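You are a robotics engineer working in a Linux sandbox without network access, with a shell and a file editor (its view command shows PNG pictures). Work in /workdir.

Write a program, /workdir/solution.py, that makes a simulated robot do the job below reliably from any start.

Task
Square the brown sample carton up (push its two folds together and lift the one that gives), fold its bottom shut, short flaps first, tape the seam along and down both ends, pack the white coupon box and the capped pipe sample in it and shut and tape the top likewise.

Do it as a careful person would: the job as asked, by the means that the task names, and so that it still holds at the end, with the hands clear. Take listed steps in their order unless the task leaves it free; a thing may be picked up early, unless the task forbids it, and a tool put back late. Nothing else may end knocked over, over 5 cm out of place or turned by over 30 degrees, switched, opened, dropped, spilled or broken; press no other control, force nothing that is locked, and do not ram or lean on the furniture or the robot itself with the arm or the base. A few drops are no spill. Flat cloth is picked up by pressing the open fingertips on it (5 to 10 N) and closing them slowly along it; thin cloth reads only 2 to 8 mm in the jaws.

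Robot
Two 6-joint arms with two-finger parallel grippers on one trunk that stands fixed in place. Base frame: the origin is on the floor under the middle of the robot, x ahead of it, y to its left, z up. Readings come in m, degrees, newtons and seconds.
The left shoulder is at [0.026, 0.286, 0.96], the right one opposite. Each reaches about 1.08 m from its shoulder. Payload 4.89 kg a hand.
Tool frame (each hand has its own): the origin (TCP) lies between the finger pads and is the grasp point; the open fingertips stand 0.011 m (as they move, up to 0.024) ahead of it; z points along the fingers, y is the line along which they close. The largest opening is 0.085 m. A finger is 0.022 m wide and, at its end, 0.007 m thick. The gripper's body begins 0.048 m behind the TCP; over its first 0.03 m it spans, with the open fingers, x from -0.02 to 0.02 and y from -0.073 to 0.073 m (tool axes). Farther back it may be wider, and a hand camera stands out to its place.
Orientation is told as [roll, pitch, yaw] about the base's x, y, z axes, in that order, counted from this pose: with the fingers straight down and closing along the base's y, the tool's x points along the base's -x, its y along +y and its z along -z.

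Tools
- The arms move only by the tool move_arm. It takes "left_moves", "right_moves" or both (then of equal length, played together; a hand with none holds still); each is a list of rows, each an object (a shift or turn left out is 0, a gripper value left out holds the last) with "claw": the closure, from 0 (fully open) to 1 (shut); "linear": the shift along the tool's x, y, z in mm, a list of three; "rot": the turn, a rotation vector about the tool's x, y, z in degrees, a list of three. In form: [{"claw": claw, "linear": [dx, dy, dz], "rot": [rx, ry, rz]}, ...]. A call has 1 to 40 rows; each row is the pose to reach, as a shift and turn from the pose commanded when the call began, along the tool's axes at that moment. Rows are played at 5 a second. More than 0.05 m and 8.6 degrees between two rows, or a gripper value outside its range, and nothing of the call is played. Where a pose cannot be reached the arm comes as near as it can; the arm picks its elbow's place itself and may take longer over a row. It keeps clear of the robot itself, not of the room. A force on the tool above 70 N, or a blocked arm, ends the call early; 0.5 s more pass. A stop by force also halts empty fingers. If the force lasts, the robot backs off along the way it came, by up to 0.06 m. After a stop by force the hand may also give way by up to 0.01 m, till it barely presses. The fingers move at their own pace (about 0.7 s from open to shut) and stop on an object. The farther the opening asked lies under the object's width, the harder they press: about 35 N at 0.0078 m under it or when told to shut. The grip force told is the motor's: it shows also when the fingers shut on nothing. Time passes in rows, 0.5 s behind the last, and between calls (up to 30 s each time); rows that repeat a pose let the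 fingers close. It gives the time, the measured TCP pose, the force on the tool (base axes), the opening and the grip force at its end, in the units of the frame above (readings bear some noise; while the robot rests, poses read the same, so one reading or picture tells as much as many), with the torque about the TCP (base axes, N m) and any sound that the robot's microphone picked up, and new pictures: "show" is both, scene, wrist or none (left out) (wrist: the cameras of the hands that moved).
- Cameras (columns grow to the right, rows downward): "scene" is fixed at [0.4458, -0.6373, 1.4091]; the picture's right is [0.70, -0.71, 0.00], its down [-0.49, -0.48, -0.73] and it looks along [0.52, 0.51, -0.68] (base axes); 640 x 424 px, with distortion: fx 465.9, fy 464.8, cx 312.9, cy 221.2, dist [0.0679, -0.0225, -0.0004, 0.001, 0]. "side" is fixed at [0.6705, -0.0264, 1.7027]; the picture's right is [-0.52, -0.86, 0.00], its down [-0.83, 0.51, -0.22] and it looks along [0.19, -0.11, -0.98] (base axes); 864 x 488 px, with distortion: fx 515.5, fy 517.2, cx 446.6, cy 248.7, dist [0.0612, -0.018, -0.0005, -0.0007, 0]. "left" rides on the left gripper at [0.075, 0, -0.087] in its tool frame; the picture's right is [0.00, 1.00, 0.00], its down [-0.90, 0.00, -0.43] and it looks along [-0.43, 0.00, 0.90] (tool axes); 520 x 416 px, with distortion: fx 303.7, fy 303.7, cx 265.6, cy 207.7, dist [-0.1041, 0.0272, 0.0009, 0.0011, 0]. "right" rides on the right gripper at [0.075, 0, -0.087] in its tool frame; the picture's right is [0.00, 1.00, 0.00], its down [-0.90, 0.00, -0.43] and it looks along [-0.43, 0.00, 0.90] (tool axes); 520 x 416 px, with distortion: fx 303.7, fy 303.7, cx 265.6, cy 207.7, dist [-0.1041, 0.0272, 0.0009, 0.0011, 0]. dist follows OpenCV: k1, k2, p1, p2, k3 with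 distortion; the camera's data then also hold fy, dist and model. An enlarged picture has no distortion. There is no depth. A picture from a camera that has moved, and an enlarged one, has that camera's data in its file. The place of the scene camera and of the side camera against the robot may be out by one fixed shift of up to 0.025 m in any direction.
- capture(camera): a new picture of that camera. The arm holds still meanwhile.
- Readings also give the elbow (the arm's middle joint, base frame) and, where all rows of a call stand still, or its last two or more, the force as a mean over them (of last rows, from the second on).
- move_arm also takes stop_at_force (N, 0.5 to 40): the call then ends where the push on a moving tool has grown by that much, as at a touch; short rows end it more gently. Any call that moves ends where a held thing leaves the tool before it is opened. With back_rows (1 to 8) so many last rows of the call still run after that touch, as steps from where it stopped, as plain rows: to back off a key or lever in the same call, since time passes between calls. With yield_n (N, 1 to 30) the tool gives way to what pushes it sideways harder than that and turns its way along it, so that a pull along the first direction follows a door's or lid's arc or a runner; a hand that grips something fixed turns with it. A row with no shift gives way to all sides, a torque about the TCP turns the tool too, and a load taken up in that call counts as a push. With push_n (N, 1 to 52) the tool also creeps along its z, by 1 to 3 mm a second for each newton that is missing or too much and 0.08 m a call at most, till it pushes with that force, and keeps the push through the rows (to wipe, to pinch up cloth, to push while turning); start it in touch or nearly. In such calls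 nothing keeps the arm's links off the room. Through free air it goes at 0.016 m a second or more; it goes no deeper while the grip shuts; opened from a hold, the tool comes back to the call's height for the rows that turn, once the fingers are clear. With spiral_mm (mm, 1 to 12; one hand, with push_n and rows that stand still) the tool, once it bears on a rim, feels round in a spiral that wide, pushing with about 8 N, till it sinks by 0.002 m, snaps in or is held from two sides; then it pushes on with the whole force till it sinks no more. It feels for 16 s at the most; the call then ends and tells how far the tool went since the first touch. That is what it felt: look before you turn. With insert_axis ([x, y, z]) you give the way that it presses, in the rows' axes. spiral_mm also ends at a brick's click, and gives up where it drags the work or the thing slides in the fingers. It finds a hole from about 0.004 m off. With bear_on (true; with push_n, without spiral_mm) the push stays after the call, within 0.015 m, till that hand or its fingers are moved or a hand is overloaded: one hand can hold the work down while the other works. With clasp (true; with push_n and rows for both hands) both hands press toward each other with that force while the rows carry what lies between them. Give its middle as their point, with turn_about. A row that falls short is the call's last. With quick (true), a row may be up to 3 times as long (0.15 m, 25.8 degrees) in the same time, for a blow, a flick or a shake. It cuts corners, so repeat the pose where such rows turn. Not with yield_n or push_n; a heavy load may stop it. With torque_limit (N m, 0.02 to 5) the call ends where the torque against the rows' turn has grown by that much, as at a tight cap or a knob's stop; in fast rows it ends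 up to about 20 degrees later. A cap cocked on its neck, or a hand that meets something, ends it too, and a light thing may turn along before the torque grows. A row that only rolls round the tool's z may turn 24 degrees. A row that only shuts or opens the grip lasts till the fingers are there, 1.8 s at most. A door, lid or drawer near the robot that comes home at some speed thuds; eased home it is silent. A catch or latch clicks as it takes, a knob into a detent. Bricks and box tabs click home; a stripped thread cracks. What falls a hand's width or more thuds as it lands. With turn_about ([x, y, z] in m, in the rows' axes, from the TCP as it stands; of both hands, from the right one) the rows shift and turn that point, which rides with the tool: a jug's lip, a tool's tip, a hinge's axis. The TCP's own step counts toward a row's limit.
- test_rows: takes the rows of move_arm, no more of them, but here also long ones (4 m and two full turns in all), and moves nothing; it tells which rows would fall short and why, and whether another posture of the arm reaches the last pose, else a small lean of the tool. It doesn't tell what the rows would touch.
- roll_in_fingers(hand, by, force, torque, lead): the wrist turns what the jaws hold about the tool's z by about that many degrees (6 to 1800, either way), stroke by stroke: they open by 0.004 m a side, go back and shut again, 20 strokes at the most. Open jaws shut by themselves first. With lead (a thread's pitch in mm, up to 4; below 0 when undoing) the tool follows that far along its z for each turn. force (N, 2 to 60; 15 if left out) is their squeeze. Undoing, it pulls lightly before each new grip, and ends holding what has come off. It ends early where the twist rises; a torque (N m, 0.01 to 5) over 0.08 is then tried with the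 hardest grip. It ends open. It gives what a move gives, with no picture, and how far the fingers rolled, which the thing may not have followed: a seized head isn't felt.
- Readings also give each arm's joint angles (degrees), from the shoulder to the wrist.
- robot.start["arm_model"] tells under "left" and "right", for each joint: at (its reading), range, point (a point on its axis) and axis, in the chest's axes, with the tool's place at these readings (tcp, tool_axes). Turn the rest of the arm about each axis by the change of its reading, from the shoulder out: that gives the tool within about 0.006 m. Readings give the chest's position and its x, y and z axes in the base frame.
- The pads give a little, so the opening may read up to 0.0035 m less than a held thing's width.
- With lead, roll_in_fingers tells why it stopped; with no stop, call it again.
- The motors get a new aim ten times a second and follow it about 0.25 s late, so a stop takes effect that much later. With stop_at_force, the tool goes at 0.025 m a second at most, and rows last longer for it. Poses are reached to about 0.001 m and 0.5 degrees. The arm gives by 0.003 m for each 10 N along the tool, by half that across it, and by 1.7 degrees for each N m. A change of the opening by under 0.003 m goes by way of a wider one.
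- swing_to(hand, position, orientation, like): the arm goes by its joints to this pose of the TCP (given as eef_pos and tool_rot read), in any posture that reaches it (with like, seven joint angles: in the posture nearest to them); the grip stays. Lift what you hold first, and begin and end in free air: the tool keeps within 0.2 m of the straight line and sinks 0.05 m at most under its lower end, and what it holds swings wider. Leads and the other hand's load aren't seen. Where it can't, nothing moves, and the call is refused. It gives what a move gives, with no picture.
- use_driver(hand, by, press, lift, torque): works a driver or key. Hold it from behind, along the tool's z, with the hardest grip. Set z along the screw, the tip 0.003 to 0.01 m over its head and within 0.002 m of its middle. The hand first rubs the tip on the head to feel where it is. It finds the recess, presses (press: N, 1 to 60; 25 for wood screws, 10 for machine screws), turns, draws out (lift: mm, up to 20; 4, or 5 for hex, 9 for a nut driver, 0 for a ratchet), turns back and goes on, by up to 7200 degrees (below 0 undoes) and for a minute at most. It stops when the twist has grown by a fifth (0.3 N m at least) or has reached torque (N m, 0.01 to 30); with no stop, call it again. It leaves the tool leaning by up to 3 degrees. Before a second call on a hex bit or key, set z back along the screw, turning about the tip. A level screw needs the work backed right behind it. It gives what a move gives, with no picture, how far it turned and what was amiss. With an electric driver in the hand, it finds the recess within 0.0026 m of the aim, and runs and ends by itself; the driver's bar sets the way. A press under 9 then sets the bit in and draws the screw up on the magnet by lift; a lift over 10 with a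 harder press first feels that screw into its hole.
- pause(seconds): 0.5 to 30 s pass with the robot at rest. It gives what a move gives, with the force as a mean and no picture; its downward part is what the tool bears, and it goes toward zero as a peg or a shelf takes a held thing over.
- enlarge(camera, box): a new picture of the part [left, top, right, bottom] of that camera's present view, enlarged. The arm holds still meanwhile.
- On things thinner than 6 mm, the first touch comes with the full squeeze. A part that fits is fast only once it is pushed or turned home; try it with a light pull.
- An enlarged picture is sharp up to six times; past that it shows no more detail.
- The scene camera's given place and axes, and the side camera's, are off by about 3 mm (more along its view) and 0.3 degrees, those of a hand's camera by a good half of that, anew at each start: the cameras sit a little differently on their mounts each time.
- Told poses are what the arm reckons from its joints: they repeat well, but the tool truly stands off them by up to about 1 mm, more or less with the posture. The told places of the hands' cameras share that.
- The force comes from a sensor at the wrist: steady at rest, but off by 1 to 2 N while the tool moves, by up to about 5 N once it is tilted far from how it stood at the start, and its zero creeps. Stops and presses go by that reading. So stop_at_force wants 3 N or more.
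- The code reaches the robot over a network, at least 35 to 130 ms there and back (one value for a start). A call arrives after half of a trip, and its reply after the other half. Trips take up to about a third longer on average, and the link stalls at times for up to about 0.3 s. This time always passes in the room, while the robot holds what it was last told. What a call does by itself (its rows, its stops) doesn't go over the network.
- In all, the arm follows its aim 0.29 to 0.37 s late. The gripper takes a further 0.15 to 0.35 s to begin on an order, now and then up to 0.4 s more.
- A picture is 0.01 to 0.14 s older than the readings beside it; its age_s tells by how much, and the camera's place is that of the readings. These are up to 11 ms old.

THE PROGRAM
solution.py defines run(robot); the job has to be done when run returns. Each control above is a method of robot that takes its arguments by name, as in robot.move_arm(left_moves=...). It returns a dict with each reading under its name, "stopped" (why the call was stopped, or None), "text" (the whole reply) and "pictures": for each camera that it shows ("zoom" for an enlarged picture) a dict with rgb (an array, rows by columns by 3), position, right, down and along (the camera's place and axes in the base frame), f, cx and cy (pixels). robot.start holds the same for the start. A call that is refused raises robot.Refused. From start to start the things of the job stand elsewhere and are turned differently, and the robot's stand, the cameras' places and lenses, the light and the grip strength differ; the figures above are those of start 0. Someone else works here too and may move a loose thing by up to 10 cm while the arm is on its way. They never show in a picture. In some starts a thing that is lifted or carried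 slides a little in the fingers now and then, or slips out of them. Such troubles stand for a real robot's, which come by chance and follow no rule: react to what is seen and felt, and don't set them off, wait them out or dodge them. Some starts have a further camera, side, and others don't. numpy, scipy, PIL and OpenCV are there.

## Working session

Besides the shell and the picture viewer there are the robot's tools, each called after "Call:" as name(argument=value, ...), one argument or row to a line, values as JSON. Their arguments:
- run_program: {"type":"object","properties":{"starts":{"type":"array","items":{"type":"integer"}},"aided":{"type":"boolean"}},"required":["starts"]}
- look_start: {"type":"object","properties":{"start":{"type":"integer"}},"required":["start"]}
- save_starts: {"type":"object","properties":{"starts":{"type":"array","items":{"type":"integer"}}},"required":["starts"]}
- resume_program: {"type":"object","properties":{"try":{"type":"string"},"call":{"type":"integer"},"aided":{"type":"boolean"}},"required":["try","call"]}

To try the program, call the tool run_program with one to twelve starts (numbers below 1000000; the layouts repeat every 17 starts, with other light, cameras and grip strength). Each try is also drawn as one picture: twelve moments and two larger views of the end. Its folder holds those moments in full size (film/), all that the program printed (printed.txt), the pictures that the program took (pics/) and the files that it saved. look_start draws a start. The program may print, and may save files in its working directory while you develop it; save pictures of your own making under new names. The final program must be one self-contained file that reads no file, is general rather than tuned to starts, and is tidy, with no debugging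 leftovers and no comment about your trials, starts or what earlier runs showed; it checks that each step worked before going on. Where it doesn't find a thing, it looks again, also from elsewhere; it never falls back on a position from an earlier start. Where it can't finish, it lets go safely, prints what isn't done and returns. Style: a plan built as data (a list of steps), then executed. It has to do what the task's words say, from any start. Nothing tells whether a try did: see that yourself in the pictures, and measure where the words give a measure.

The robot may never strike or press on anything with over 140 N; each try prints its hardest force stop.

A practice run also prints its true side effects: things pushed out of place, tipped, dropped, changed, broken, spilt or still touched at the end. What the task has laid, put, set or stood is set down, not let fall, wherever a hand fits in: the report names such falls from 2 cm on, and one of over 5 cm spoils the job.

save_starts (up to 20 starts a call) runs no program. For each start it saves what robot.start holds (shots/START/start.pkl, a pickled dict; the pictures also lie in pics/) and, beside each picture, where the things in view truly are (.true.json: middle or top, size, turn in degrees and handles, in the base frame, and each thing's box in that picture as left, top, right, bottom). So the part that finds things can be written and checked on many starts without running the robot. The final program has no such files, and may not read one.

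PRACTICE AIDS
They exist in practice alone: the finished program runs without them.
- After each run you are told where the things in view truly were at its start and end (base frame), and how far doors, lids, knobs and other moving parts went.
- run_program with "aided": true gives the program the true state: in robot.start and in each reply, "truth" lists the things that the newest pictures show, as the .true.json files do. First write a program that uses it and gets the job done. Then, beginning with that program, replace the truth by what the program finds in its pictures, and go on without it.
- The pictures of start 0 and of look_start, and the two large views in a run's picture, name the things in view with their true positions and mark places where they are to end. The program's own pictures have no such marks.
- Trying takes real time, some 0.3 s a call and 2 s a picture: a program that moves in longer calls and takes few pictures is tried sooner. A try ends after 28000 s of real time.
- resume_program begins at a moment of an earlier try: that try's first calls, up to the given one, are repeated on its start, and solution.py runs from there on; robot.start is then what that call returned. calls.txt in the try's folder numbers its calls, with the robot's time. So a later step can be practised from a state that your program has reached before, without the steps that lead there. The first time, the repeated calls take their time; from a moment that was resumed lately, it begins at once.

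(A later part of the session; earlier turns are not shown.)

```bash
cd /workdir; sed -n 421,800p src/job.py; cat exp/debug.py
```

```text
    """Bends the short flaps far enough in for them to spring back to level."""
    bench.outcomes = [bench.carton.folded(end, angle, OPEN) for angle in (SHUT, HALF_SHUT, OPEN)]
    bring_back(bench, bench.spot, 0.055)
    sweep = reach_for_flaps(bench, HALF_LENGTH, SHORT_HINGE, lambda angle: np.interp(angle, [0, 150], [25, 4]), 1.0)
    sweep(-25, 90, hold=2)
    sweep(90, 164, hold=3)
    sweep(164, 60)


def fold_long_flaps(bench, end):
    """Presses the long flaps shut; they spring back to half shut."""
    bench.outcomes = [bench.carton.folded(end, SHUT, angle) for angle in (HALF_SHUT, OPEN)]
    bring_back(bench, bench.taping_spot, 0.025)
    sweep = reach_for_flaps(bench, HALF_WIDTH, LONG_HINGE, lambda angle: 35, 0.3)
    sweep(-25, 60, stop_at_force=20, hold=2)
    sweep(60, 97, hold=3)
    sweep(97, 25)


# ---------------------------------------------------------------- the tape gun

HANDLE_WIDTH = 2 * GUN.handle_half_size[1]
# For each rest of a fallen gun: the heading at which it is tipped, and the attitude from which it settles in the next.
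TIPPING = {Gun.ON_ROLL: (-25, rot(Y, -7) @ rot(X, -30)),
           Gun.FACE_DOWN: (-25, rot(Y, -10) @ rot(X, -102)),
           Gun.ON_ROLLER: (25, rot(Y, 1) @ rot(X, 33))}


def inspect_gun(bench):
    """Looks from straight above how the gun lies; from three sides if it does not lie flat."""
    for _ in range(3):
        middle = apply(bench.lies[GUN].frame(), GUN.middle)
        bench.view_of(RIGHT, middle)
        lie = bench.see(GUN, RIGHT)
        if apart(apply(lie.frame(), GUN.middle), middle) < 0.06:
            break
    if lie.rest != Gun.FLAT:
        views = [bench.view_of(RIGHT, apply(lie.frame(), GUN.middle), slant) for slant in (-20, 30, 0)]
        bench.lies[GUN] = bench.eyes.find_thing(GUN, views, lie.place, 0.08) or lie
    return bench.lies[GUN]


def lies_ready(bench, lie):
    return lie.rest == Gun.FLAT and abs(wrap(lie.place[2])) < 50 and apart(lie.place, bench.gun_home) < 0.17


def lies_at_home(bench, lie):
    home = Lie(GUN, Gun.FLAT, bench.gun_home)
    return lie.rest == Gun.FLAT and np.linalg.norm(lie.outline() - home.outline(), axis=1).max() < 0.04


def right_gun(bench, lies_well=lies_at_home):
    for _ in range(7):
        if lies_well(bench, inspect_gun(bench)):
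            return
        tow_gun(bench, bench.lies[GUN])
    raise Failed("the tape gun does not come to lie flat in its place")


def tow_gun(bench, lie):
    """Slides the gun homeward by its handle and turns it; if it has fallen over, tips it one rest nearer to flat."""
    arms, rest, yaw = bench.arms, GUN.rests[lie.rest], lie.place[2]
    if lie.rest == Gun.FLAT:
        goal, (heading, tipped) = apply(on_table(bench.gun_home), GUN.middle), (bench.gun_home[2], np.eye(3))
    else:
        goal, (heading, tipped) = np.array([WORK_X + 0.045, bench.gun_home[1] + 0.06, 0]), TIPPING[lie.rest]
    turn = wrap(heading - yaw)
    attitudes = [rot(Z, yaw + a) @ rest[:3, :3] for a in np.linspace(0, np.clip(turn, -120, 120), 9)]
    if abs(turn) <= 120 and lie.rest != Gun.FLAT:
        attitudes += [rot(Z, heading) @ blend(rest, pose(axes=tipped), t)[:3, :3] for t in np.linspace(0.1, 1, 10)]
    way = [on_table((goal - attitude @ GUN.middle) * [1, 1, 0]) @ raised(GUN.resting(attitude), 0.002)
           for attitude in attitudes]
    handle = apply(lie.frame(), GUN.handle + 0.015 * X)
    for lean, (pitch, flip) in itertools.product((0, 15), ((15, 0), (0, 0), (0, 180), (-20, 0), (15, 180))):
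        grip = pose(handle + 0.004 * Z, rot(Y, -lean) @ rot(Z, yaw) @ pitched(pitch) @ rot(Z, flip))
        poses = [frame @ inverse(lie.frame()) @ grip for frame in way]
        if arms.reaches(RIGHT, [*way_down(grip, 0.12), grip, *poses]):
            break
    else:
        raise Failed("the fallen tape gun is out of reach")
    arms.go({RIGHT: way_down(grip, 0.12)}, claw=claw_for(0.07), hold=1)
    arms.go({RIGHT: grip}, stop_at_force=10)
    arms.grip([RIGHT], GUN, 2 * abs(rest[1, :3]) @ GUN.handle_half_size)
    bench.lies[GUN] = replace(lie, place=np.array([*way[-1][:2, 3], yaw + np.clip(turn, -120, 120)]))
    stop = arms.move({RIGHT: poses}, spin=15, stop_at_force=15, hold=1)
    arms.set_claw([RIGHT], claw_for(0.06))
    arms.go({RIGHT: arms.told[RIGHT] @ pose(-0.07 * Z)}, speed=0.05)
    if stop:
        raise Failed("towing the gun ended early: " + stop)


def rearing(place):
    """The gun's frames from lying at a place to hanging nose down. At first the table bears the weight of its nose."""
    start = apply(on_table(place), GUN.grasp[:3, 3])
    end = np.array([WORK_X + 0.03, max(start[1] + 0.05, -0.52), 0])
    frames = []
    for t in np.linspace(0, 1, 19):
        attitude = rot(Z, place[2] - t * (90 + wrap(place[2]))) @ rot(Y, 90 * t)
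        x, y, _ = start + t * (end - start) - attitude @ GUN.grasp[:3, 3]
        frames.append(raised(on_table((x, y, 0)) @ GUN.resting(attitude), np.interp(t, [0.7, 0.8, 1], [0, 0.006, 0.04])))
    return frames


def take_gun(bench):
    def grasp(lie):
        if not lies_ready(bench, lie):
            raise Failed("the tape gun does not lie ready")
        return lie.frame() @ GUN.grasp

    right_gun(bench, lies_ready)
    bench.close_in(GUN, RIGHT, grasp, 0.056)
    bench.gun_grasp = GUN.grasp
    bench.arms.grip([RIGHT], GUN, HANDLE_WIDTH)
    bench.as_gripped = bench.eyes.hand_on_gun()
    bench.arms.go({RIGHT: [frame @ GUN.grasp for frame in rearing(bench.lies[GUN].place)]}, speed=0.12, hold=2)
    check_gun_grasp(bench)


def measure_gun_grasp(bench):
    """Notes how far the gun has slid and pivoted between the pads since it was gripped."""
    slip = bench.eyes.hand_on_gun(bench.as_gripped) - bench.as_gripped
    bench.gun_grasp = GUN.shifted_grasp(slip * [1, 0, 1, 1, 0])


def check_gun_grasp(bench):
    """Makes sure that the gun sits well enough in the fingers to tape with."""
    measure_gun_grasp(bench)
    slid = np.linalg.norm((bench.gun_grasp - GUN.grasp)[:3, 3])
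    turned = np.linalg.norm(turn_between(bench.gun_grasp, GUN.grasp))
    if slid > 0.018 or turned > 8 or abs(bench.arms.opening(RIGHT) - HANDLE_WIDTH) > 0.002:
        raise Failed("the tape gun has slipped in the fingers")


def lay_gun_down(bench):
    """Sets the gun's nose on the table at its home and lowers its handle; that levels it if it has sagged."""
    arms, frames = bench.arms, rearing(bench.gun_home)[::-1]
    level = pose((bench.gun_grasp - GUN.grasp)[0, 3] * X) @ GUN.grasp
    way = [frame @ blend(bench.gun_grasp, level, t) for frame, t in zip(frames, np.linspace(0, 1, len(frames)) ** 4)]
    bench.lies[GUN] = Lie(GUN, Gun.FLAT, bench.gun_home)
    arms.go({RIGHT: [raised(way[0], max(0, (arms.told[RIGHT] - way[0])[2, 3])), way[0]]}, speed=0.15, hold=1)
    arms.move({RIGHT: way}, stop_at_force=25, hold=1)
    arms.set_claw([RIGHT], claw_for(0.056))
    bench.lift_clear([RIGHT])


def check_gun(bench):
    if not lies_ready(bench, bench.see(GUN, RIGHT)):
        raise Failed("the tape gun is not back in its place")
    bench.see_carton()


class Taping:
    """One strip of tape: up the far end wall, along the seam toward the robot, and down the near end wall.

    Places are those of the gun's roller, from the middle of the shut flaps; lean tips the gun's handle toward the robot.
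    """
    WALL = HALF_LENGTH + CARD + GUN.roller_radius
    ASIDE = -HALF_WIDTH - 0.06
    UPRIGHT, TRAILING = 8, 55
    NOSE_DOWN = np.column_stack([-Z, X, -Y])

    def __init__(self, bench):
        self.bench, self.arms = bench, bench.arms
        self.top = raised(on_table(bench.carton_place), bench.carton.middle_height() + LONG_HINGE + CARD / 2)
        self.free = np.zeros(3)
        self.jaws = self.arms.opening(RIGHT)

    def gun(self, x, z, lean, y=0.0):
        roller = self.top @ pose([x, y, z], rot(Y, -lean) @ self.NOSE_DOWN)
        return roller @ pose(-GUN.roller - GUN.height * Z) @ self.bench.gun_grasp

    def on_seam(self, height):
        return self.top @ fingertips_at([-0.05, 0, height], rot(Z, -45) @ pitched(40), 0.0, 1)

    def beside_seam(self, height):
        return self.top @ fingertips_at([0.02, 0.04, height], leaning(LEFT, 50), 0.0, 1)

    def pressing(self, normal):
        return (self.arms.force(RIGHT) - self.free) @ self.top[:3, :3] @ normal

    def jaws_give(self):
        """Whether the gun's lever begins to pry the fingers apart, so that they can press no harder."""
        return self.arms.opening(RIGHT) > self.jaws + 0.0002

    def roll(self, points, normal, depth, force, give):
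        """Rolls through points (x, z, lean) of a face, keeping the roller pressed on it; returns the last depth."""
        heard = self.arms.sounds.count("rip")
        for x, z, lean in points:
            for _ in range(10):
                self.arms.go({RIGHT: self.gun(x - depth * normal[0], z - depth * normal[2], lean)},
                             speed=0.03, spin=15, hold=2)
                if self.jaws_give() and self.pressing(normal) > force / 2:
                    break
                depth += np.clip((force - self.pressing(normal)) * give, -0.003, 0.003)
                if 0.8 * force < self.pressing(normal) < 2 * force:
                    break
            else:
                raise Failed("the roller does not bear on the carton")
        if self.arms.sounds.count("rip") == heard:
            raise Failed("no tape was heard coming off the roll")
        return depth

    def hold_flaps_shut(self):
        self.arms.go({LEFT: self.on_seam(0.08)}, claw=0.0, hold=2)
        self.arms.press_down(LEFT, self.on_seam, 24)

    def up_the_far_wall(self):
        arms, wall, lean, radius = self.arms, self.WALL, self.UPRIGHT, GUN.roller_radius
        arms.go({RIGHT: self.gun(wall + 0.015, -0.047, lean, self.ASIDE)}, speed=0.12, hold=1)
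        check_gun_grasp(self.bench)
        arms.go({RIGHT: self.gun(wall + 0.015, -0.047, lean)}, stop_at_force=10, hold=4)
        self.free = arms.force(RIGHT)
        depth = self.roll([(wall, z, lean) for z in np.linspace(-0.047, -0.008, 4)], X, 0.002, 6.5, 0.0009)
        arms.go({RIGHT: [self.gun(wall - radius + (radius - depth) * cos(a), 0.0105 * sin(a), lean)
                         for a in (0, 30, 60, 90)]}, speed=0.02)

    def along_the_seam(self):
        """Rolls to the near edge, and on until the roller is felt to leave it; returns that x."""
        arms, z = self.arms, GUN.roller_radius
        measure_gun_grasp(self.bench)
        depth = self.roll([(x, z, self.UPRIGHT) for x in np.linspace(0.104, 0.02, 6)], Z, 0.002, 7.0, 0.0003)
        arms.go({LEFT: [self.on_seam(0.04), pose(0.1 * Y) @ self.beside_seam(0.05)]}, speed=0.1)
        arms.go({RIGHT: self.gun(0.02, z - depth, self.UPRIGHT)})
        depth = self.roll(np.linspace((0, z, 15), (-0.097, z, self.TRAILING), 7), Z, depth, 7.0, 0.0004)
        arms.go({LEFT: [self.beside_seam(0.04), self.beside_seam(0.008)]}, speed=0.1, hold=2)
        arms.press_down(LEFT, self.beside_seam, 22)
        hardest = 0
        for x in np.arange(-0.1, -0.128, -0.003):
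            arms.go({RIGHT: self.gun(x, z - depth, self.TRAILING)}, speed=0.02, hold=2)
            hardest = max(hardest, self.pressing(Z))
            if self.pressing(Z) < hardest - 4:
                break
        return x

    def down_the_near_wall(self, edge):
        """Returns the x at which the roller presses on the wall."""
        wall, lean = edge - 0.011, self.TRAILING
        self.arms.go({RIGHT: [self.gun(wall + 0.003, 0.005, lean), self.gun(wall - 0.001, -0.002, lean)]},
                     speed=0.02, hold=4)
        self.free = self.arms.force(RIGHT)
        return wall + self.roll([(wall, z, lean) for z in np.linspace(-0.006, -0.041, 4)], -X, 0.002, 6.5, 0.0006)

    def cut(self, x):
        """Tips the gun until its blade bites through the tape."""
        for lean in range(47, 30, -2):
            self.arms.go({RIGHT: self.gun(x, np.interp(lean, [33, 45], [-0.032, -0.041]), lean)}, spin=15, hold=2)
            if tape_is_cut(self.bench):
                return
        raise Failed("the blade did not cut the tape")

    def leave(self):
        self.arms.go({RIGHT: self.gun(-self.WALL - 0.035, -0.04, 45)}, speed=0.05)
        self.arms.go({RIGHT: [self.gun(-self.WALL - 0.035, -0.04, 45, self.ASIDE), self.gun(0, -0.04, 20, self.ASIDE - 0.02)]})
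        self.bench.withdraw([LEFT])
        measure_gun_grasp(self.bench)


def tape_is_cut(bench):
    """Whether the last sound that the tape made was that of the blade."""
    return [sound for sound in bench.arms.sounds if sound in ("rip", "snap")][-1:] == ["snap"]


def tape(bench, end):
    bench.outcomes = [bench.carton.folded(end, SHUT, angle) for angle in (SHUT, HALF_SHUT)]
    bring_back(bench, bench.taping_spot, 0.025)
    take_gun(bench)
    strip = Taping(bench)
    strip.hold_flaps_shut()
    strip.up_the_far_wall()
    edge = strip.along_the_seam()
    strip.cut(strip.down_the_near_wall(edge))
    strip.leave()
    lay_gun_down(bench)


# Where a hand looks at the tape from: x, y and z from the middle of the seam, then its yaw and pitch.
TAPE_LOOKOUTS = [(-0.15, 0.03, 0.09, 0, 15), (0.13, 0.05, 0.07, -150, -10),
                 (0.15, 0.09, 0.045, -135, -10), (-0.19, 0.08, 0.05, -20, 30)]


def check_tape(bench, end):
    """Makes sure that the flaps stay shut and that cut tape shows along the seam and down both ends."""
    check_shape(bench)
    if not tape_is_cut(bench):
        raise Failed("the tape is not cut off")
    top = raised(on_table(bench.carton_place), bench.carton.middle_height() + LONG_HINGE)
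    views = bench.eyes.views(HANDS)
    hand = LEFT if bench.carton_place[1] > 0 else RIGHT
    side, overlook = SIDE[hand], bench.arms.told[hand]
    for x, y, z, yaw, pitch in TAPE_LOOKOUTS:
        bench.arms.move({hand: top @ pose([x, y * side, z], rot(Z, yaw * side) @ pitched(pitch))}, hold=2)
        views += bench.eyes.views([hand])
        bench.arms.go({hand: overlook})
        if min(bench.eyes.taped_shares(bench.carton, bench.carton_place, end, views)) > 0.8:
            return
    raise Failed("the tape does not show all along the seam and down both ends")


# ---------------------------------------------------------------- the plan

ATTEMPTS = 12
Step = namedtuple("Step", "name do check")


def shutting(end):
    return [Step(f"fold the {end}'s short flaps", partial(fold_short_flaps, end=end), check_shape),
            Step(f"turn the {end} seam toward the robot", turn_lengthwise, check_shape),
            Step(f"fold the {end}'s long flaps", partial(fold_long_flaps, end=end), check_shape),
            Step(f"tape the {end}", partial(tape, end=end), partial(check_tape, end=end)),
            Step(f"leave the tape gun in its place after the {end}", right_gun, check_gun)]


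PLAN = [Step("find the things", survey, check_survey),
        Step("make room", make_room, check_room),
        Step("slide the flat carton between the hands", slide_blank, check_blank),
        Step("push the folds together", push_folds, check_opened),
        Step("set the carton square and stand it bottom up", stand_up, check_shape),
        *shutting(BOTTOM),
        Step("tip the carton on its end", tip_over, check_shape),
        Step("tip the carton upright", tip_over, check_shape),
        Step("turn the carton crosswise", turn_crosswise, check_shape),
        *[Step(f"pack the {sample.name}", partial(pack, sample=sample), partial(check_packed, sample=sample))
          for sample in SAMPLES],
        *shutting(TOP)]


def let_go(bench):
    """Sets down what the hands hold and takes them clear."""
    arms = bench.arms
    gun_at_carton = arms.load(RIGHT) is GUN and arms.told[RIGHT][1, 3] > bench.carton_place[1] + Taping.ASIDE
    if gun_at_carton:
        arms.move({RIGHT: raised(arms.told[RIGHT], 0.08)}, speed=0.05)
    if arms.load(LEFT) in SAMPLES:
        bench.lift_clear([LEFT])
        put = pose([*bench.lies[arms.load(LEFT)].place[:2], TABLE + 0.025], arms.told[LEFT][:3, :3])
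        arms.move({LEFT: raised(put, 0.24)}, hold=1)
        arms.move({LEFT: put}, stop_at_force=5)
    to_open = [hand for hand in HANDS if arms.load(hand) is not GUN and arms.opening(hand) < 0.06]
    if to_open:
        arms.set_claw(to_open, claw_for(0.06))
    if not arms.load(RIGHT) and all(arms.told[hand][2, 3] < CLEAR_HEIGHT for hand in HANDS):
        arms.move(for_both(lambda h: pose(SIDE[h] * 0.02 * Y) @ arms.told[h]), stop_at_force=15)
    bench.lift_clear(HANDS)
    bench.withdraw([LEFT])
    if gun_at_carton:
        arms.move({RIGHT: pose([0, -0.17, 0.05]) @ arms.told[RIGHT]}, speed=0.1)
    if arms.load(RIGHT) is GUN:
        lay_gun_down(bench)
    bench.withdraw([RIGHT])


def succeeds(action, bench, name):
    try:
        action(bench)
    except (Failed, bench.arms.robot.Refused) as problem:
        print(f"Trouble at '{name}': {problem}")
        return False
    return True


def carry_out(step, bench):
    """Repeats a step until its check passes or the carton is lost; tells whether it has passed."""
    for _ in range(ATTEMPTS):
        if not succeeds(step.do, bench, step.name) and not any(succeeds(let_go, bench, "let go") for _ in range(3)):
            return False
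        if succeeds(step.check, bench, step.name):
            return True
        if bench.carton_place is None:
            break
    return False


def run(robot):
    bench = Bench(robot)
    for k, step in enumerate(PLAN):
        if not carry_out(step, bench):
            succeeds(let_go, bench, "let go")
            print("Not done: " + "; ".join(left.name for left in PLAN[k:]) + ".")
            return
    print("The carton is packed, shut and taped.")
import pickle,traceback,time
NAMES={'coupon box':'white coupon box','pipe sample':'capped pipe sample','tape gun':'red tape gun'}
_locate=locate; SCORES=[]
def locate(*a,**k):
    r=_locate(*a,**k); SCORES.append(round(float(r[0]),2)); return r
_Eyes=Eyes
class Eyes(_Eyes):
    k=0
    def views(s,hands):
        s.last=v=_Eyes.views(s,hands); s.k+=1
        pics={}
        for h,w in zip(hands,v):
            p=dict(w.picture); p['rgb']=cv2.imencode('.png',p['rgb'])[1]; p['opening']=s.arms.opening(h); p['tool']=s.arms.measured(h); pics[h]=p; w.k=s.k
        s.rec=dict(pics=pics,truth=dict(s.robot.truth),step=s.robot.step,call=s.robot.n,tools={h:s.arms.measured(h) for h in HANDS}); s.save()
        return v
    def save(s,**k):
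        s.rec.update(k); pickle.dump(s.rec,open('look%03d.pkl'%s.k,'wb'))
    def find_carton(s,shapes,views,middle,reach):
        R=s.robot; t0=time.time(); SCORES.clear()
        found=_Eyes.find_carton(s,shapes,views,middle,reach)
        if found is None: R.p('  look%d carton NONE'%s.k,SCORES); return None
        shape,place=found
        s.save(kind='carton',shapes=[(c.attitude,c.corner,c.bottom,c.top) for c in shapes],guess=middle,place=place,best=list(shapes).index(shape),views=[v.k for v in views])
        t=R.truth.get('brown sample carton')
        front=apply(raised(on_table(place),shape.middle_height()),shape.panels()[0].mean(axis=0))
        R.p('  look%d carton'%s.k,place,SCORES,shape.corner,shape.bottom,shape.top,'err',t and (np.round((front-t['centre'])*1000,1),t['yaw'],t['tilt']),'%.1fs'%(time.time()-t0))
        return found
    def find_thing(s,thing,views,*a,**k):
        R=s.robot; t0=time.time(); SCORES.clear()
        lie=_Eyes.find_thing(s,thing,views,*a,**k); s.save(kind=thing.name,place=lie and lie.place,rest=lie and lie.rest,args=a,views=[v.k for v in views])
        t=R.truth.get(NAMES[thing.name]); e=t and (t['centre'],t['yaw'],t['tilt'])
        if t and lie: e=np.round((apply(lie.frame(),GUN.middle if thing is GUN else np.zeros(3))-t['centre'])*1000,1),t['yaw'],t['tilt']
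        R.p('  look%d'%s.k,thing.name,lie and (lie.rest,lie.place),SCORES,'err',e,'%.1fs'%(time.time()-t0))
        return lie
    def hand_on_gun(s,cal=None):
        x=_Eyes.hand_on_gun(s,cal); s.save(kind='held'); t=s.robot.truth.get('red tape gun'); e=None; d=x*0 if cal is None else x-cal
        if t:
            G=GUN.shifted_grasp(d*[1,0,1,1,0])@inverse(s.arms.measured(RIGHT)); h,c=apply(G,t['handles'][0]),apply(G,t['centre']); e=np.round([h[0]*1000,(h+(c-h)*2.52)[2]*1000-29])
        s.robot.p('  look%d grasp'%s.k,'cal' if cal is None else d[[0,2,3]].round(),'e',e); return x
    def taped_shares(s,carton,place,end,views):
        r=_Eyes.taped_shares(s,carton,place,end,views); s.save(kind='tape',shape=(carton.attitude,carton.corner,carton.bottom,carton.top),place=place,end=end,views=[v.k for v in views])
        s.robot.p('  look%d tape'%s.k,np.round(r,2)); return r
import base64,io
class _P(pickle.Pickler):
    def persistent_id(s,o):
        if o is BOX or o is PIPE or o is GUN: return o.name
        if isinstance(o,Carton): return ('c',o.attitude.tolist(),o.corner,o.bottom,o.top)
        if isinstance(o,Lie): return ('l',o.thing.name,o.rest,list(map(float,o.place)))
class _U(pickle.Unpickler):
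    def persistent_load(s,i):
        T={t.name:t for t in(BOX,PIPE,GUN)}
        if not isinstance(i,tuple): return T[i]
        return Carton(np.array(i[1]),*i[2:]) if i[0]=='c' else Lie(T[i[1]],i[2],np.array(i[3]))
RESUME=None; LAST=99; PRELUDE=None; BEFORE=None
_print=print
def run(robot):
    global print,BENCH
    R=Dbg(robot); print=lambda *a:(R.p('!!',*a),_print(str(a)[:110])); BENCH=bench=Bench(R); first=0; R.step='start'
    if RESUME:
        first,R.n,state=_U(io.BytesIO(base64.b64decode(RESUME))).load()
        if 'places' in state: state['lies']={t:Lie(t,0,p) for t,p in state.pop('places').items()}
        bench.__dict__.update(state); bench.arms.holding={h:GUN for h in HANDS if robot.start[h+'_gripper_force']>15 and robot.start[h+'_opening']>0.002}
    try:
        if PRELUDE: first=PRELUDE(bench,R)
        for k,step in enumerate(PLAN):
            if not first<=k<=LAST: continue
            R.step=step.name; R.p('==',k,step.name,'@%d'%R.n)
            _P(open('state%02d.pkl'%k,'wb')).dump((k,R.n,{a:b for a,b in bench.__dict__.items() if a not in('arms','eyes')}))
            if BEFORE: BEFORE(bench,R,k)
            if not carry_out(step,bench): succeeds(let_go,bench,'let go'); print('FAILED',step.name); return
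    except Exception as e:
        R.p('CRASH',traceback.format_exc()[-900:]); print('CRASH'); return
    print('DONE')
```

```bash
cd /workdir; ls runs/042_*/leaf.png; ls runs/042_start26 | grep -v look | head -40; cat lk.py; cat rl.sh; cat st.sh
```

```text
runs/042_start12/leaf.png
runs/042_start27/leaf.png
runs/042_start28/leaf.png
runs/042_start29/leaf.png
runs/042_start30/leaf.png
runs/042_start31/leaf.png
runs/042_start32/leaf.png
runs/042_start33/leaf.png
runs/042_start34/leaf.png
runs/042_start35/leaf.png
calls.txt
film
film.png
log.txt
pics
printed.txt
solution.py
state00.pkl
state01.pkl
state02.pkl
state03.pkl
state04.pkl
state05.pkl
state06.pkl
state07.pkl
state08.pkl
state09.pkl
state10.pkl
state11.pkl
state12.pkl
state13.pkl
state14.pkl
state15.pkl
state16.pkl
state17.pkl
state18.pkl
state19.pkl
# lk.py cols run:look ...
import sys,pickle,glob,cv2,numpy as np
ims=[]
for a in sys.argv[2:]:
    r,k=a.split(':'); L=pickle.load(open(glob.glob('/workdir/runs/%s*/**/look%03d.pkl'%(r,int(k)),recursive=True)[0],'rb'))
    for h,p in L['pics'].items():
        im=cv2.resize(cv2.imdecode(p['rgb'],1)[...,::-1],(520,416)).copy(); cv2.putText(im,a+h,(5,15),0,.5,(0,255,255)); ims.append(im)
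c=int(sys.argv[1]); ims+=[ims[0]*0]*(-len(ims)%c)
cv2.imwrite('/workdir/v/b.png',np.vstack([np.hstack(ims[i:i+c]) for i in range(0,len(ims),c)]))
#!/bin/bash
# rl.sh run from to : compact log (right hand only unless L=1)
cd /workdir; awk -v a=$2 -v b=$3 '/^#/{n=substr($1,2)+0} n>=a&&n<=b' runs/$1/log.txt | sed 's/; the commanded pose is now the measured one//; s/array//; s/W=[0-9.]* //; s/[bflr][tb]=-*[0-9]* //g' | { [ -z "$L" ] && sed 's/ L\[[^R]*R\[/R[/' || cat; } | cut -c1-170
#!/bin/bash
# st.sh runprefix : troubles per start
cd /workdir; for d in $(ls -dv runs/${1}*); do echo "## $d"; awk '/^==/{s=$2} /^#/{c=$1} /^!!/{print "  step",s,c,substr($0,4)} /CRASH/{print} /thud/{print "  thud",c}' $d/log.txt | sed "s/Trouble at the step '[^']*'//; s/; the commanded.*//; s/a move ended early//" | cut -c1-170; done
```

View /workdir/runs/042_start27/leaf.png

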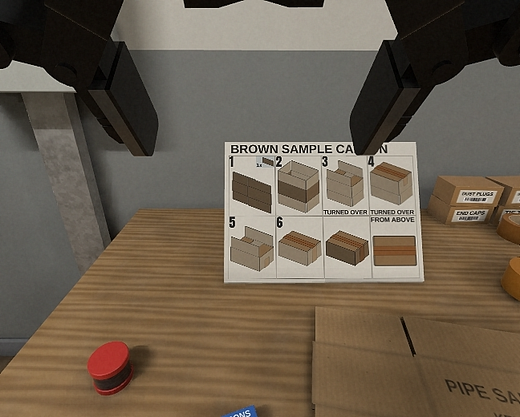

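```bash
cd /workdir; python3 lk.py 2 042_start26:30 042_start26:31 042_start26:32 042_start26:33; ./st.sh 042
```

```text
## runs/042_start12
  step 19 #418 DONE
## runs/042_start25
  step 18 #351 Trouble at 'tape the top': no tape was heard coming off the roll
  step 18 #364 Trouble at 'tape the top': the carton does not have the shape that it should
  step 19 #462 DONE
## runs/042_start26
  step 8 #204 Trouble at 'tape the bottom': the tape does not show all along the seam and down both ends
  step 19 #505 DONE
## runs/042_start27
  step 19 #418 DONE
## runs/042_start28
  step 13 #251 Trouble at 'pack the coupon box': : stopped in row 2 (left hand): the force on the tool changed by as much as was asked
  step 13 #264 Trouble at 'pack the coupon box': the coupon box does not show in the carton
  step 19 #435 DONE
## runs/042_start29
  step 19 #411 DONE
## runs/042_start30
  step 8 #115 Trouble at 'tape the bottom': the tape gun has slipped in the fingers
  step 8 #127 Trouble at 'tape the bottom': the carton does not have the shape that it should
  step 8 #165 Trouble at 'tape the bottom': : stopped in row 7 (right hand): the held thing left the tool
  step 8 #174 Trouble at 'tape the bottom': the carton does not have the shape that it should
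  step 19 #494 DONE
## runs/042_start31
  step 8 #126 Trouble at 'tape the bottom': : stopped in row 18 (right hand): the held thing left the tool
  step 8 #134 Trouble at 'tape the bottom': the carton does not have the shape that it should
  step 13 #276 Trouble at 'pack the coupon box': : stopped in row 9 (left hand): the held thing left the tool
  step 13 #290 Trouble at 'pack the coupon box': the coupon box does not show in the carton
  step 13 #302 Trouble at 'pack the coupon box': : stopped in row 8 (left hand): the held thing left the tool
  step 13 #316 Trouble at 'pack the coupon box': the coupon box does not show in the carton
  step 19 #494 DONE
## runs/042_start32
  step 1 #24 Trouble at 'make room': the left fingers stand 0.0000 m apart, not 0.0500 m
  step 1 #36 Trouble at 'make room': a sample still lies in the way
  step 19 #423 DONE
## runs/042_start33
  step 19 #396 DONE
## runs/042_start34
  step 1 #35 Trouble at 'make room': : stopped in row 2 (left hand): the force on the tool changed by as much as was asked
  step 1 #46 Trouble at 'make room': a sample still lies in the way
  step 13 #276 Trouble at 'pack the coupon box': : stopped in row 8 (left hand): the held thing left the tool
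  step 13 #290 Trouble at 'pack the coupon box': the coupon box does not show in the carton
  thud #302
  step 13 #302 Trouble at 'pack the coupon box': : stopped in row 10 (left hand): the held thing left the tool
  step 13 #316 Trouble at 'pack the coupon box': the coupon box does not show in the carton
  step 18 #405 Trouble at 'tape the top': : stopped in row 21 (right hand): the held thing left the tool
  step 18 #413 Trouble at 'tape the top': the carton does not have the shape that it should
  step 19 #540 DONE
## runs/042_start35
  step 19 #410 DONE
```

View /workdir/v/b.png

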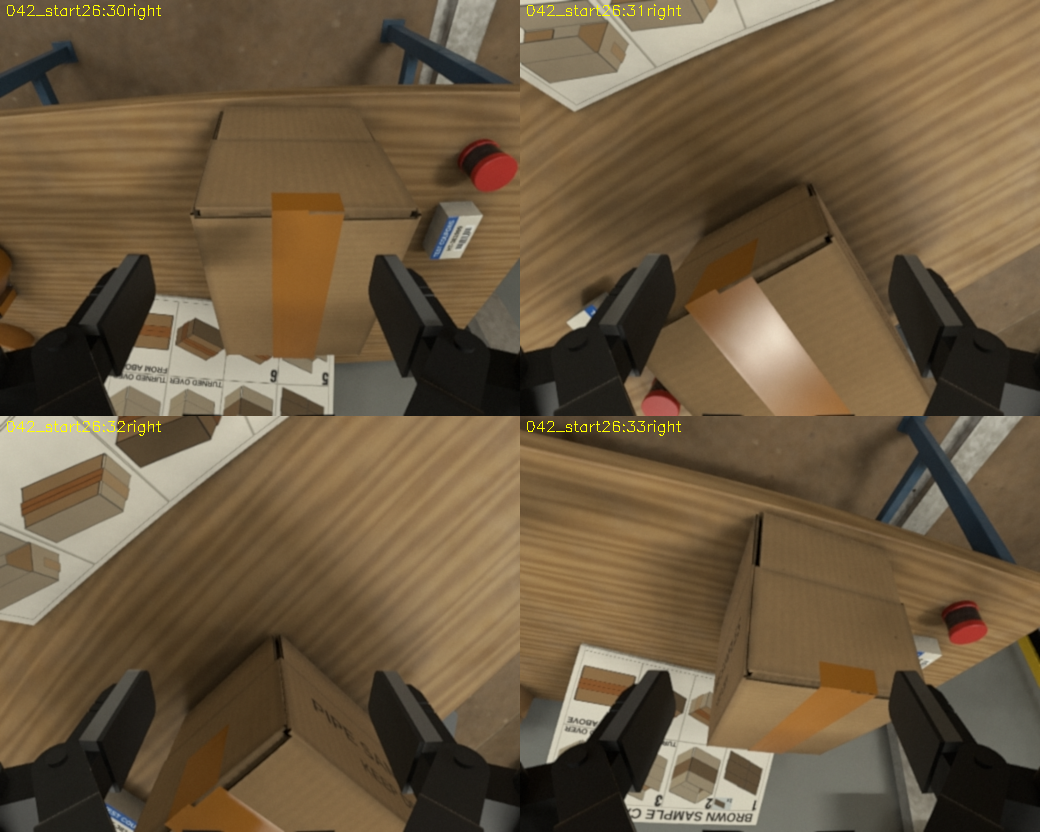

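```bash
cd /workdir; ./rl.sh 042_start26 110 192 | cut -c1-150; cat /tmp/h1.py; cat /tmp/h6.py
```

```text
#110 R[634,-249,1160] F[0.4,0.7,0.6] o85.2 C[729,26,866] y178 t90
  look19 carton [ 0.723  -0.053  -3.3255] [0.23, 0.12] 90.0 (90.0, 50.0) (0.0, 0.0) err (([-1.5, -2.3, -0.5]), 178.0, 90) 1.5s
== 8 tape the bottom @112
#113  R[634,-249,1160] F[0.9,0.7,0.3] o85.2 C[729,26,866] y178 t90
#114  R[677,-610,1061] F[0.1,0.0,-0.2] o85.2 C[729,26,866] y178 t90
  look21 tape gun (0, ([ 0.729 , -0.661 , 22.4137])) [0.6] err (array([ 1. , -0.5,  0. ]), 22.0, 0) 4.5s
#117  R[769,-645,851] F[-0.6,0.3,0.7] o56.4 C[729,26,866] y178 t90
  look22 tape gun (0, ([ 0.729 , -0.661 , 22.4137])) [0.5] err (array([ 1. , -0.5,  0. ]), 22.0, 0) 6.4s
#119  R[769,-645,841] F[-0.7,0.5,0.7] o56.4 C[729,26,866] y178 t90
#120  R[769,-645,771] F[-1.1,0.6,0.2] o56.4 C[729,26,866] y178 t90
#121  R[769,-645,771] F[-1.1,0.8,0.5] o22.0 g24 C[729,26,866] y178 t90
  look23 grasp cal e [0. 0.]
#123  R[765,-520,985] F[0.4,0.9,-3.9] o22.0 C[729,26,866] y178 t90
  look24 grasp [-2. -3. -2.] e [-1. -8.]
#125 R[766,-520,985] F[0.4,0.9,-4.8] o22.0 C[729,26,866] y178 t90
#126  L[674,-51,933] F[1.3,-3.8,14.8] o86.0 C[729,26,866] y178 t90
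#127 R[765,-520,985] F[0.6,1.3,-3.9] o22.0 C[729,26,866] y178 t90
#128 R[860,-194,1068] F[0.6,0.8,-4.3] o22.0 C[729,26,866] y178 t90
  look25 grasp [-2. -3. -2.] e [-1. -8.]
#130 R[867,-59,1068] F[0.4,1.0,-3.9] o22.0 C[729,26,866] y178 t90
#131 R[851,-58,1069] F[3.6,0.0,-4.2] o22.0 C[729,26,866] y178 t90
#132 R[848,-58,1069] F[4.5,0.0,-4.3] o22.0 C[729,26,866] y178 t90
#133 R[847,-58,1069] F[4.6,0.5,-4.1] o22.0 | heard: rip C[729,26,866] y178 t90
#134 R[845,-58,1069] F[5.5,0.9,-3.9] o22.4 C[729,26,866] y178 t90
#135 R[844,-58,1081] F[5.6,0.1,-4.9] o22.4 | heard: rip C[729,26,866] y178 t90
#136 R[845,-58,1094] F[4.8,0.9,-5.1] o22.4 C[729,26,866] y178 t90
#137 R[845,-58,1107] F[5.3,0.6,-5.1] o22.4 | heard: rip C[729,26,866] y178 t90
#138 R[841,-57,1126] F[1.3,1.1,-2.9] o22.0 C[729,26,866] y178 t90
  look26 grasp [-2. -0. -4.] e [-1.  0.]
#140 R[831,-60,1127] F[1.1,1.2,1.7] o22.0 | heard: rip C[729,26,866] y178 t90
#141 R[831,-60,1127] F[1.3,1.2,2.3] o22.0 C[729,26,866] y178 t90
#142 R[814,-60,1127] F[1.3,1.1,3.9] o22.0 | heard: rip C[729,26,866] y178 t90
#143 R[797,-59,1127] F[1.1,1.1,2.1] o22.0 | heard: rip C[729,26,866] y178 t90
#144 R[780,-58,1127] F[1.4,0.4,3.9] o22.0 | heard: rip C[729,26,866] y178 t90
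#145 R[764,-56,1127] F[1.7,0.5,2.7] o22.0 | heard: rip C[729,26,866] y178 t90
#146 R[746,-56,1127] F[1.5,0.6,4.2] o22.0 | heard: rip C[729,26,866] y178 t90
#147 R[747,-56,1127] F[1.3,0.8,5.0] o22.0 C[729,26,866] y178 t90
#148  R[747,-56,1127] F[1.3,0.5,3.3] o22.0 C[729,26,866] y178 t90
#149  R[704,-54,1126] F[1.2,1.3,3.9] o22.0 | heard: rip C[729,26,866] y178 t90
#150  R[664,-51,1122] F[0.4,0.3,3.5] o22.0 | heard: rip C[729,26,866] y178 t90
#151  R[626,-49,1116] F[0.4,0.9,0.1] o22.0 C[729,26,866] y178 t90
#152  R[626,-49,1116] F[-0.5,1.1,3.0] o22.0 C[729,26,866] y178 t90
#153  R[589,-47,1106] F[0.4,1.4,2.1] o22.0 | heard: rip C[729,26,866] y178 t90
#154  R[552,-44,1095] F[0.5,0.8,2.3] o22.0 | heard: rip C[729,26,866] y178 t90
#155  R[518,-42,1081] F[0.5,0.4,1.9] o22.0 | heard: rip C[729,26,866] y178 t90
#156  R[485,-41,1065] F[0.4,0.9,1.2] o22.0 | heard: rip C[729,26,866] y178 t90
#157  R[484,-40,1065] F[-0.9,0.8,2.8] o22.0 C[729,26,866] y178 t90
#158  L[745,-12,941] F[1.4,-2.3,1.4] o85.2 C[729,26,866] y178 t90
#159  L[745,-12,934] F[-0.7,-2.5,15.8] o85.6 C[729,26,866] y178 t90
#160  L[745,-12,933] F[-1.9,-2.2,25.0] o85.6 C[729,26,866] y178 t90
#161 R[482,-40,1064] F[0.5,0.5,1.8] o22.0 C[729,26,866] y178 t90
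#162 R[478,-40,1065] F[0.8,0.8,1.0] o22.0 C[729,26,866] y178 t90
#163 R[475,-40,1064] F[0.3,1.2,2.1] o22.0 C[729,26,866] y178 t90
#164 R[472,-40,1064] F[0.4,1.2,1.5] o22.0 C[729,26,866] y178 t90
#165 R[468,-40,1064] F[-1.7,1.6,1.8] o22.0 C[729,26,866] y178 t90
#166 R[466,-40,1063] F[0.0,0.5,-3.1] o22.0 C[729,26,866] y178 t90
#167 R[454,-38,1054] F[-0.3,1.0,-3.5] o22.0 C[729,26,866] y178 t90
#168 R[457,-38,1050] F[0.0,0.8,-3.4] o22.0 C[729,26,866] y178 t90
#169 R[460,-39,1050] F[-2.4,1.1,-3.6] o22.0 C[729,26,866] y178 t90
#170 R[462,-39,1050] F[-4.6,1.0,-3.3] o22.4 | heard: rip C[729,26,866] y178 t90
#171 R[463,-39,1038] F[-3.8,0.8,-2.8] o22.4 C[729,26,866] y178 t90
#172 R[462,-39,1027] F[-3.7,0.6,-2.8] o22.4 C[729,26,866] y178 t90
#173 R[462,-39,1016] F[-3.7,1.0,-3.0] o22.4 C[729,26,866] y178 t90
#174 R[484,-41,1033] F[-2.5,1.6,-3.7] o22.4 C[729,26,866] y178 t90
#175 R[489,-41,1038] F[-2.5,1.2,-4.2] o22.4 C[729,26,866] y178 t90
#176 R[494,-41,1043] F[-2.8,1.1,-3.6] o22.4 C[729,26,866] y178 t90
#177 R[501,-41,1048] F[-2.7,2.1,-4.2] o22.4 | heard: snap C[729,26,866] y178 t90
#178 R[448,-38,1038] F[0.4,1.1,-3.5] o22.4 C[729,26,866] y178 t90
#179 R[678,-206,1072] F[0.6,1.0,-4.0] o22.0 C[729,26,866] y178 t90
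#180 R[678,-206,1072] F[-0.1,1.0,-4.4] o22.0 C[729,27,866] y178 t90
#181  L[634,150,1160] F[1.5,-1.8,1.0] o85.2 C[729,27,866] y178 t90
  look27 grasp [-3.  3. -6.] e [-0. 11.]
#183  R[765,-523,987] F[0.8,0.9,-4.3] o22.0 C[729,27,866] y178 t90
#184  R[764,-647,771] F[-0.3,-0.2,-1.0] o22.0 C[729,27,866] y178 t90
#185  R[764,-647,771] F[-0.1,0.7,0.9] o56.8 C[729,27,866] y178 t90
#186  R[764,-646,1040] F[-0.6,0.3,0.1] o56.8 C[729,27,866] y178 t90
#187 R[764,-646,1040] F[-0.4,0.7,0.5] o56.8 C[729,27,866] y178 t90
#188 R[634,-250,1161] F[0.2,0.4,0.5] o85.2 C[729,27,866] y178 t90
  look28 carton [ 0.722  -0.052  -2.7713] [0.31, 0.16] 90.0 (90.0, 90.0) (0.0, 0.0) err (([-3.3, -2.3, -0.5]), 178.0, 90) 1.3s
import sys,glob,pickle,cv2,numpy as np
src=''.join(open('/workdir/src/%s.py'%n).read() for n in('core','things','vision','eyes'))
exec(src)
np.set_printoptions(precision=1,suppress=True,linewidth=200)
out=[]
for f in sorted(glob.glob('/workdir/runs/0[34][0-9]*/**/look*.pkl',recursive=True)):
    try: L=pickle.load(open(f,'rb'))
    except Exception as e: continue
    if L.get('kind')!='held': continue
    t=L['truth'].get('red tape gun')
    if not t: continue
    p=dict(L['pics']['right']); p['rgb']=cv2.imdecode(p['rgb'],1)
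    out.append((f.split('/')[3]+':'+f[-7:-4],p,t))
pickle.dump(out,open('/tmp/held.pkl','wb'))
print(len(out))
sys.exit()
for n,p,t in out:
    G=GUN.grasp@inverse(p['tool']); h,c=apply(G,t['handles'][0]),apply(G,t['centre'])
    im=cv2.resize(p['rgb'][290:416,200:340,::-1],None,fx=1,fy=1).copy(); cv2.putText(im,n.replace('_start',':'),(0,10),0,.35,(0,255,255)); cv2.putText(im,'%d %d'%(h[2]*1000-32,(h+(c-h)*2.52)[2]*1000-29),(0,120),0,.4,(0,255,255)); ims.append(im)
ims=ims[::2][:77]
c=11; ims+=[ims[0]*0]*(-len(ims)%c)
cv2.imwrite('/workdir/v/b.png',np.vstack([np.hstack(ims[i:i+c]) for i in range(0,len(ims),c)]))
import pickle,numpy as np
exec(''.join(open('/workdir/src/%s.py'%n).read() for n in('core','things','vision','eyes')))
np.set_printoptions(precision=1,suppress=True,linewidth=200)
class A:
    def capture(s,camera): return dict(pictures={camera:p})
    def measured(s,h): return p['tool']
    def opening(s,h): return p['opening']
def err(g):
    G=g@inverse(p['tool']); h,c=apply(G,t['handles'][0]),apply(G,t['centre']); return np.array([h[0]*1000,(h+(c-h)*2.52)[2]*1000-29])
e=Eyes(A(),A()); E=[]; k=0
for n,p,t in pickle.load(open('/tmp/held.pkl','rb')):
    if n[:3] in('039','040'):
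        if p['tool'][2,3]<.79: cal=e.hand_on_gun(); continue
        E.append(err(GUN.shifted_grasp((e.hand_on_gun(cal)-cal)*[1,0,1,1,0])))
    elif err(GUN.grasp)[1]<-20:
        k+=1
        if k%8 and err(GUN.grasp)[1]>-50: continue
        try: x=e.hand_on_gun(np.zeros(5)); print(n,x,err(GUN.shifted_grasp(x*[1,0,1,1,0])),err(GUN.grasp))
        except Failed as f: print(n,f,err(GUN.grasp))
E=np.array(E); print(np.sqrt((E**2).mean(0)),abs(E).max(0))
```

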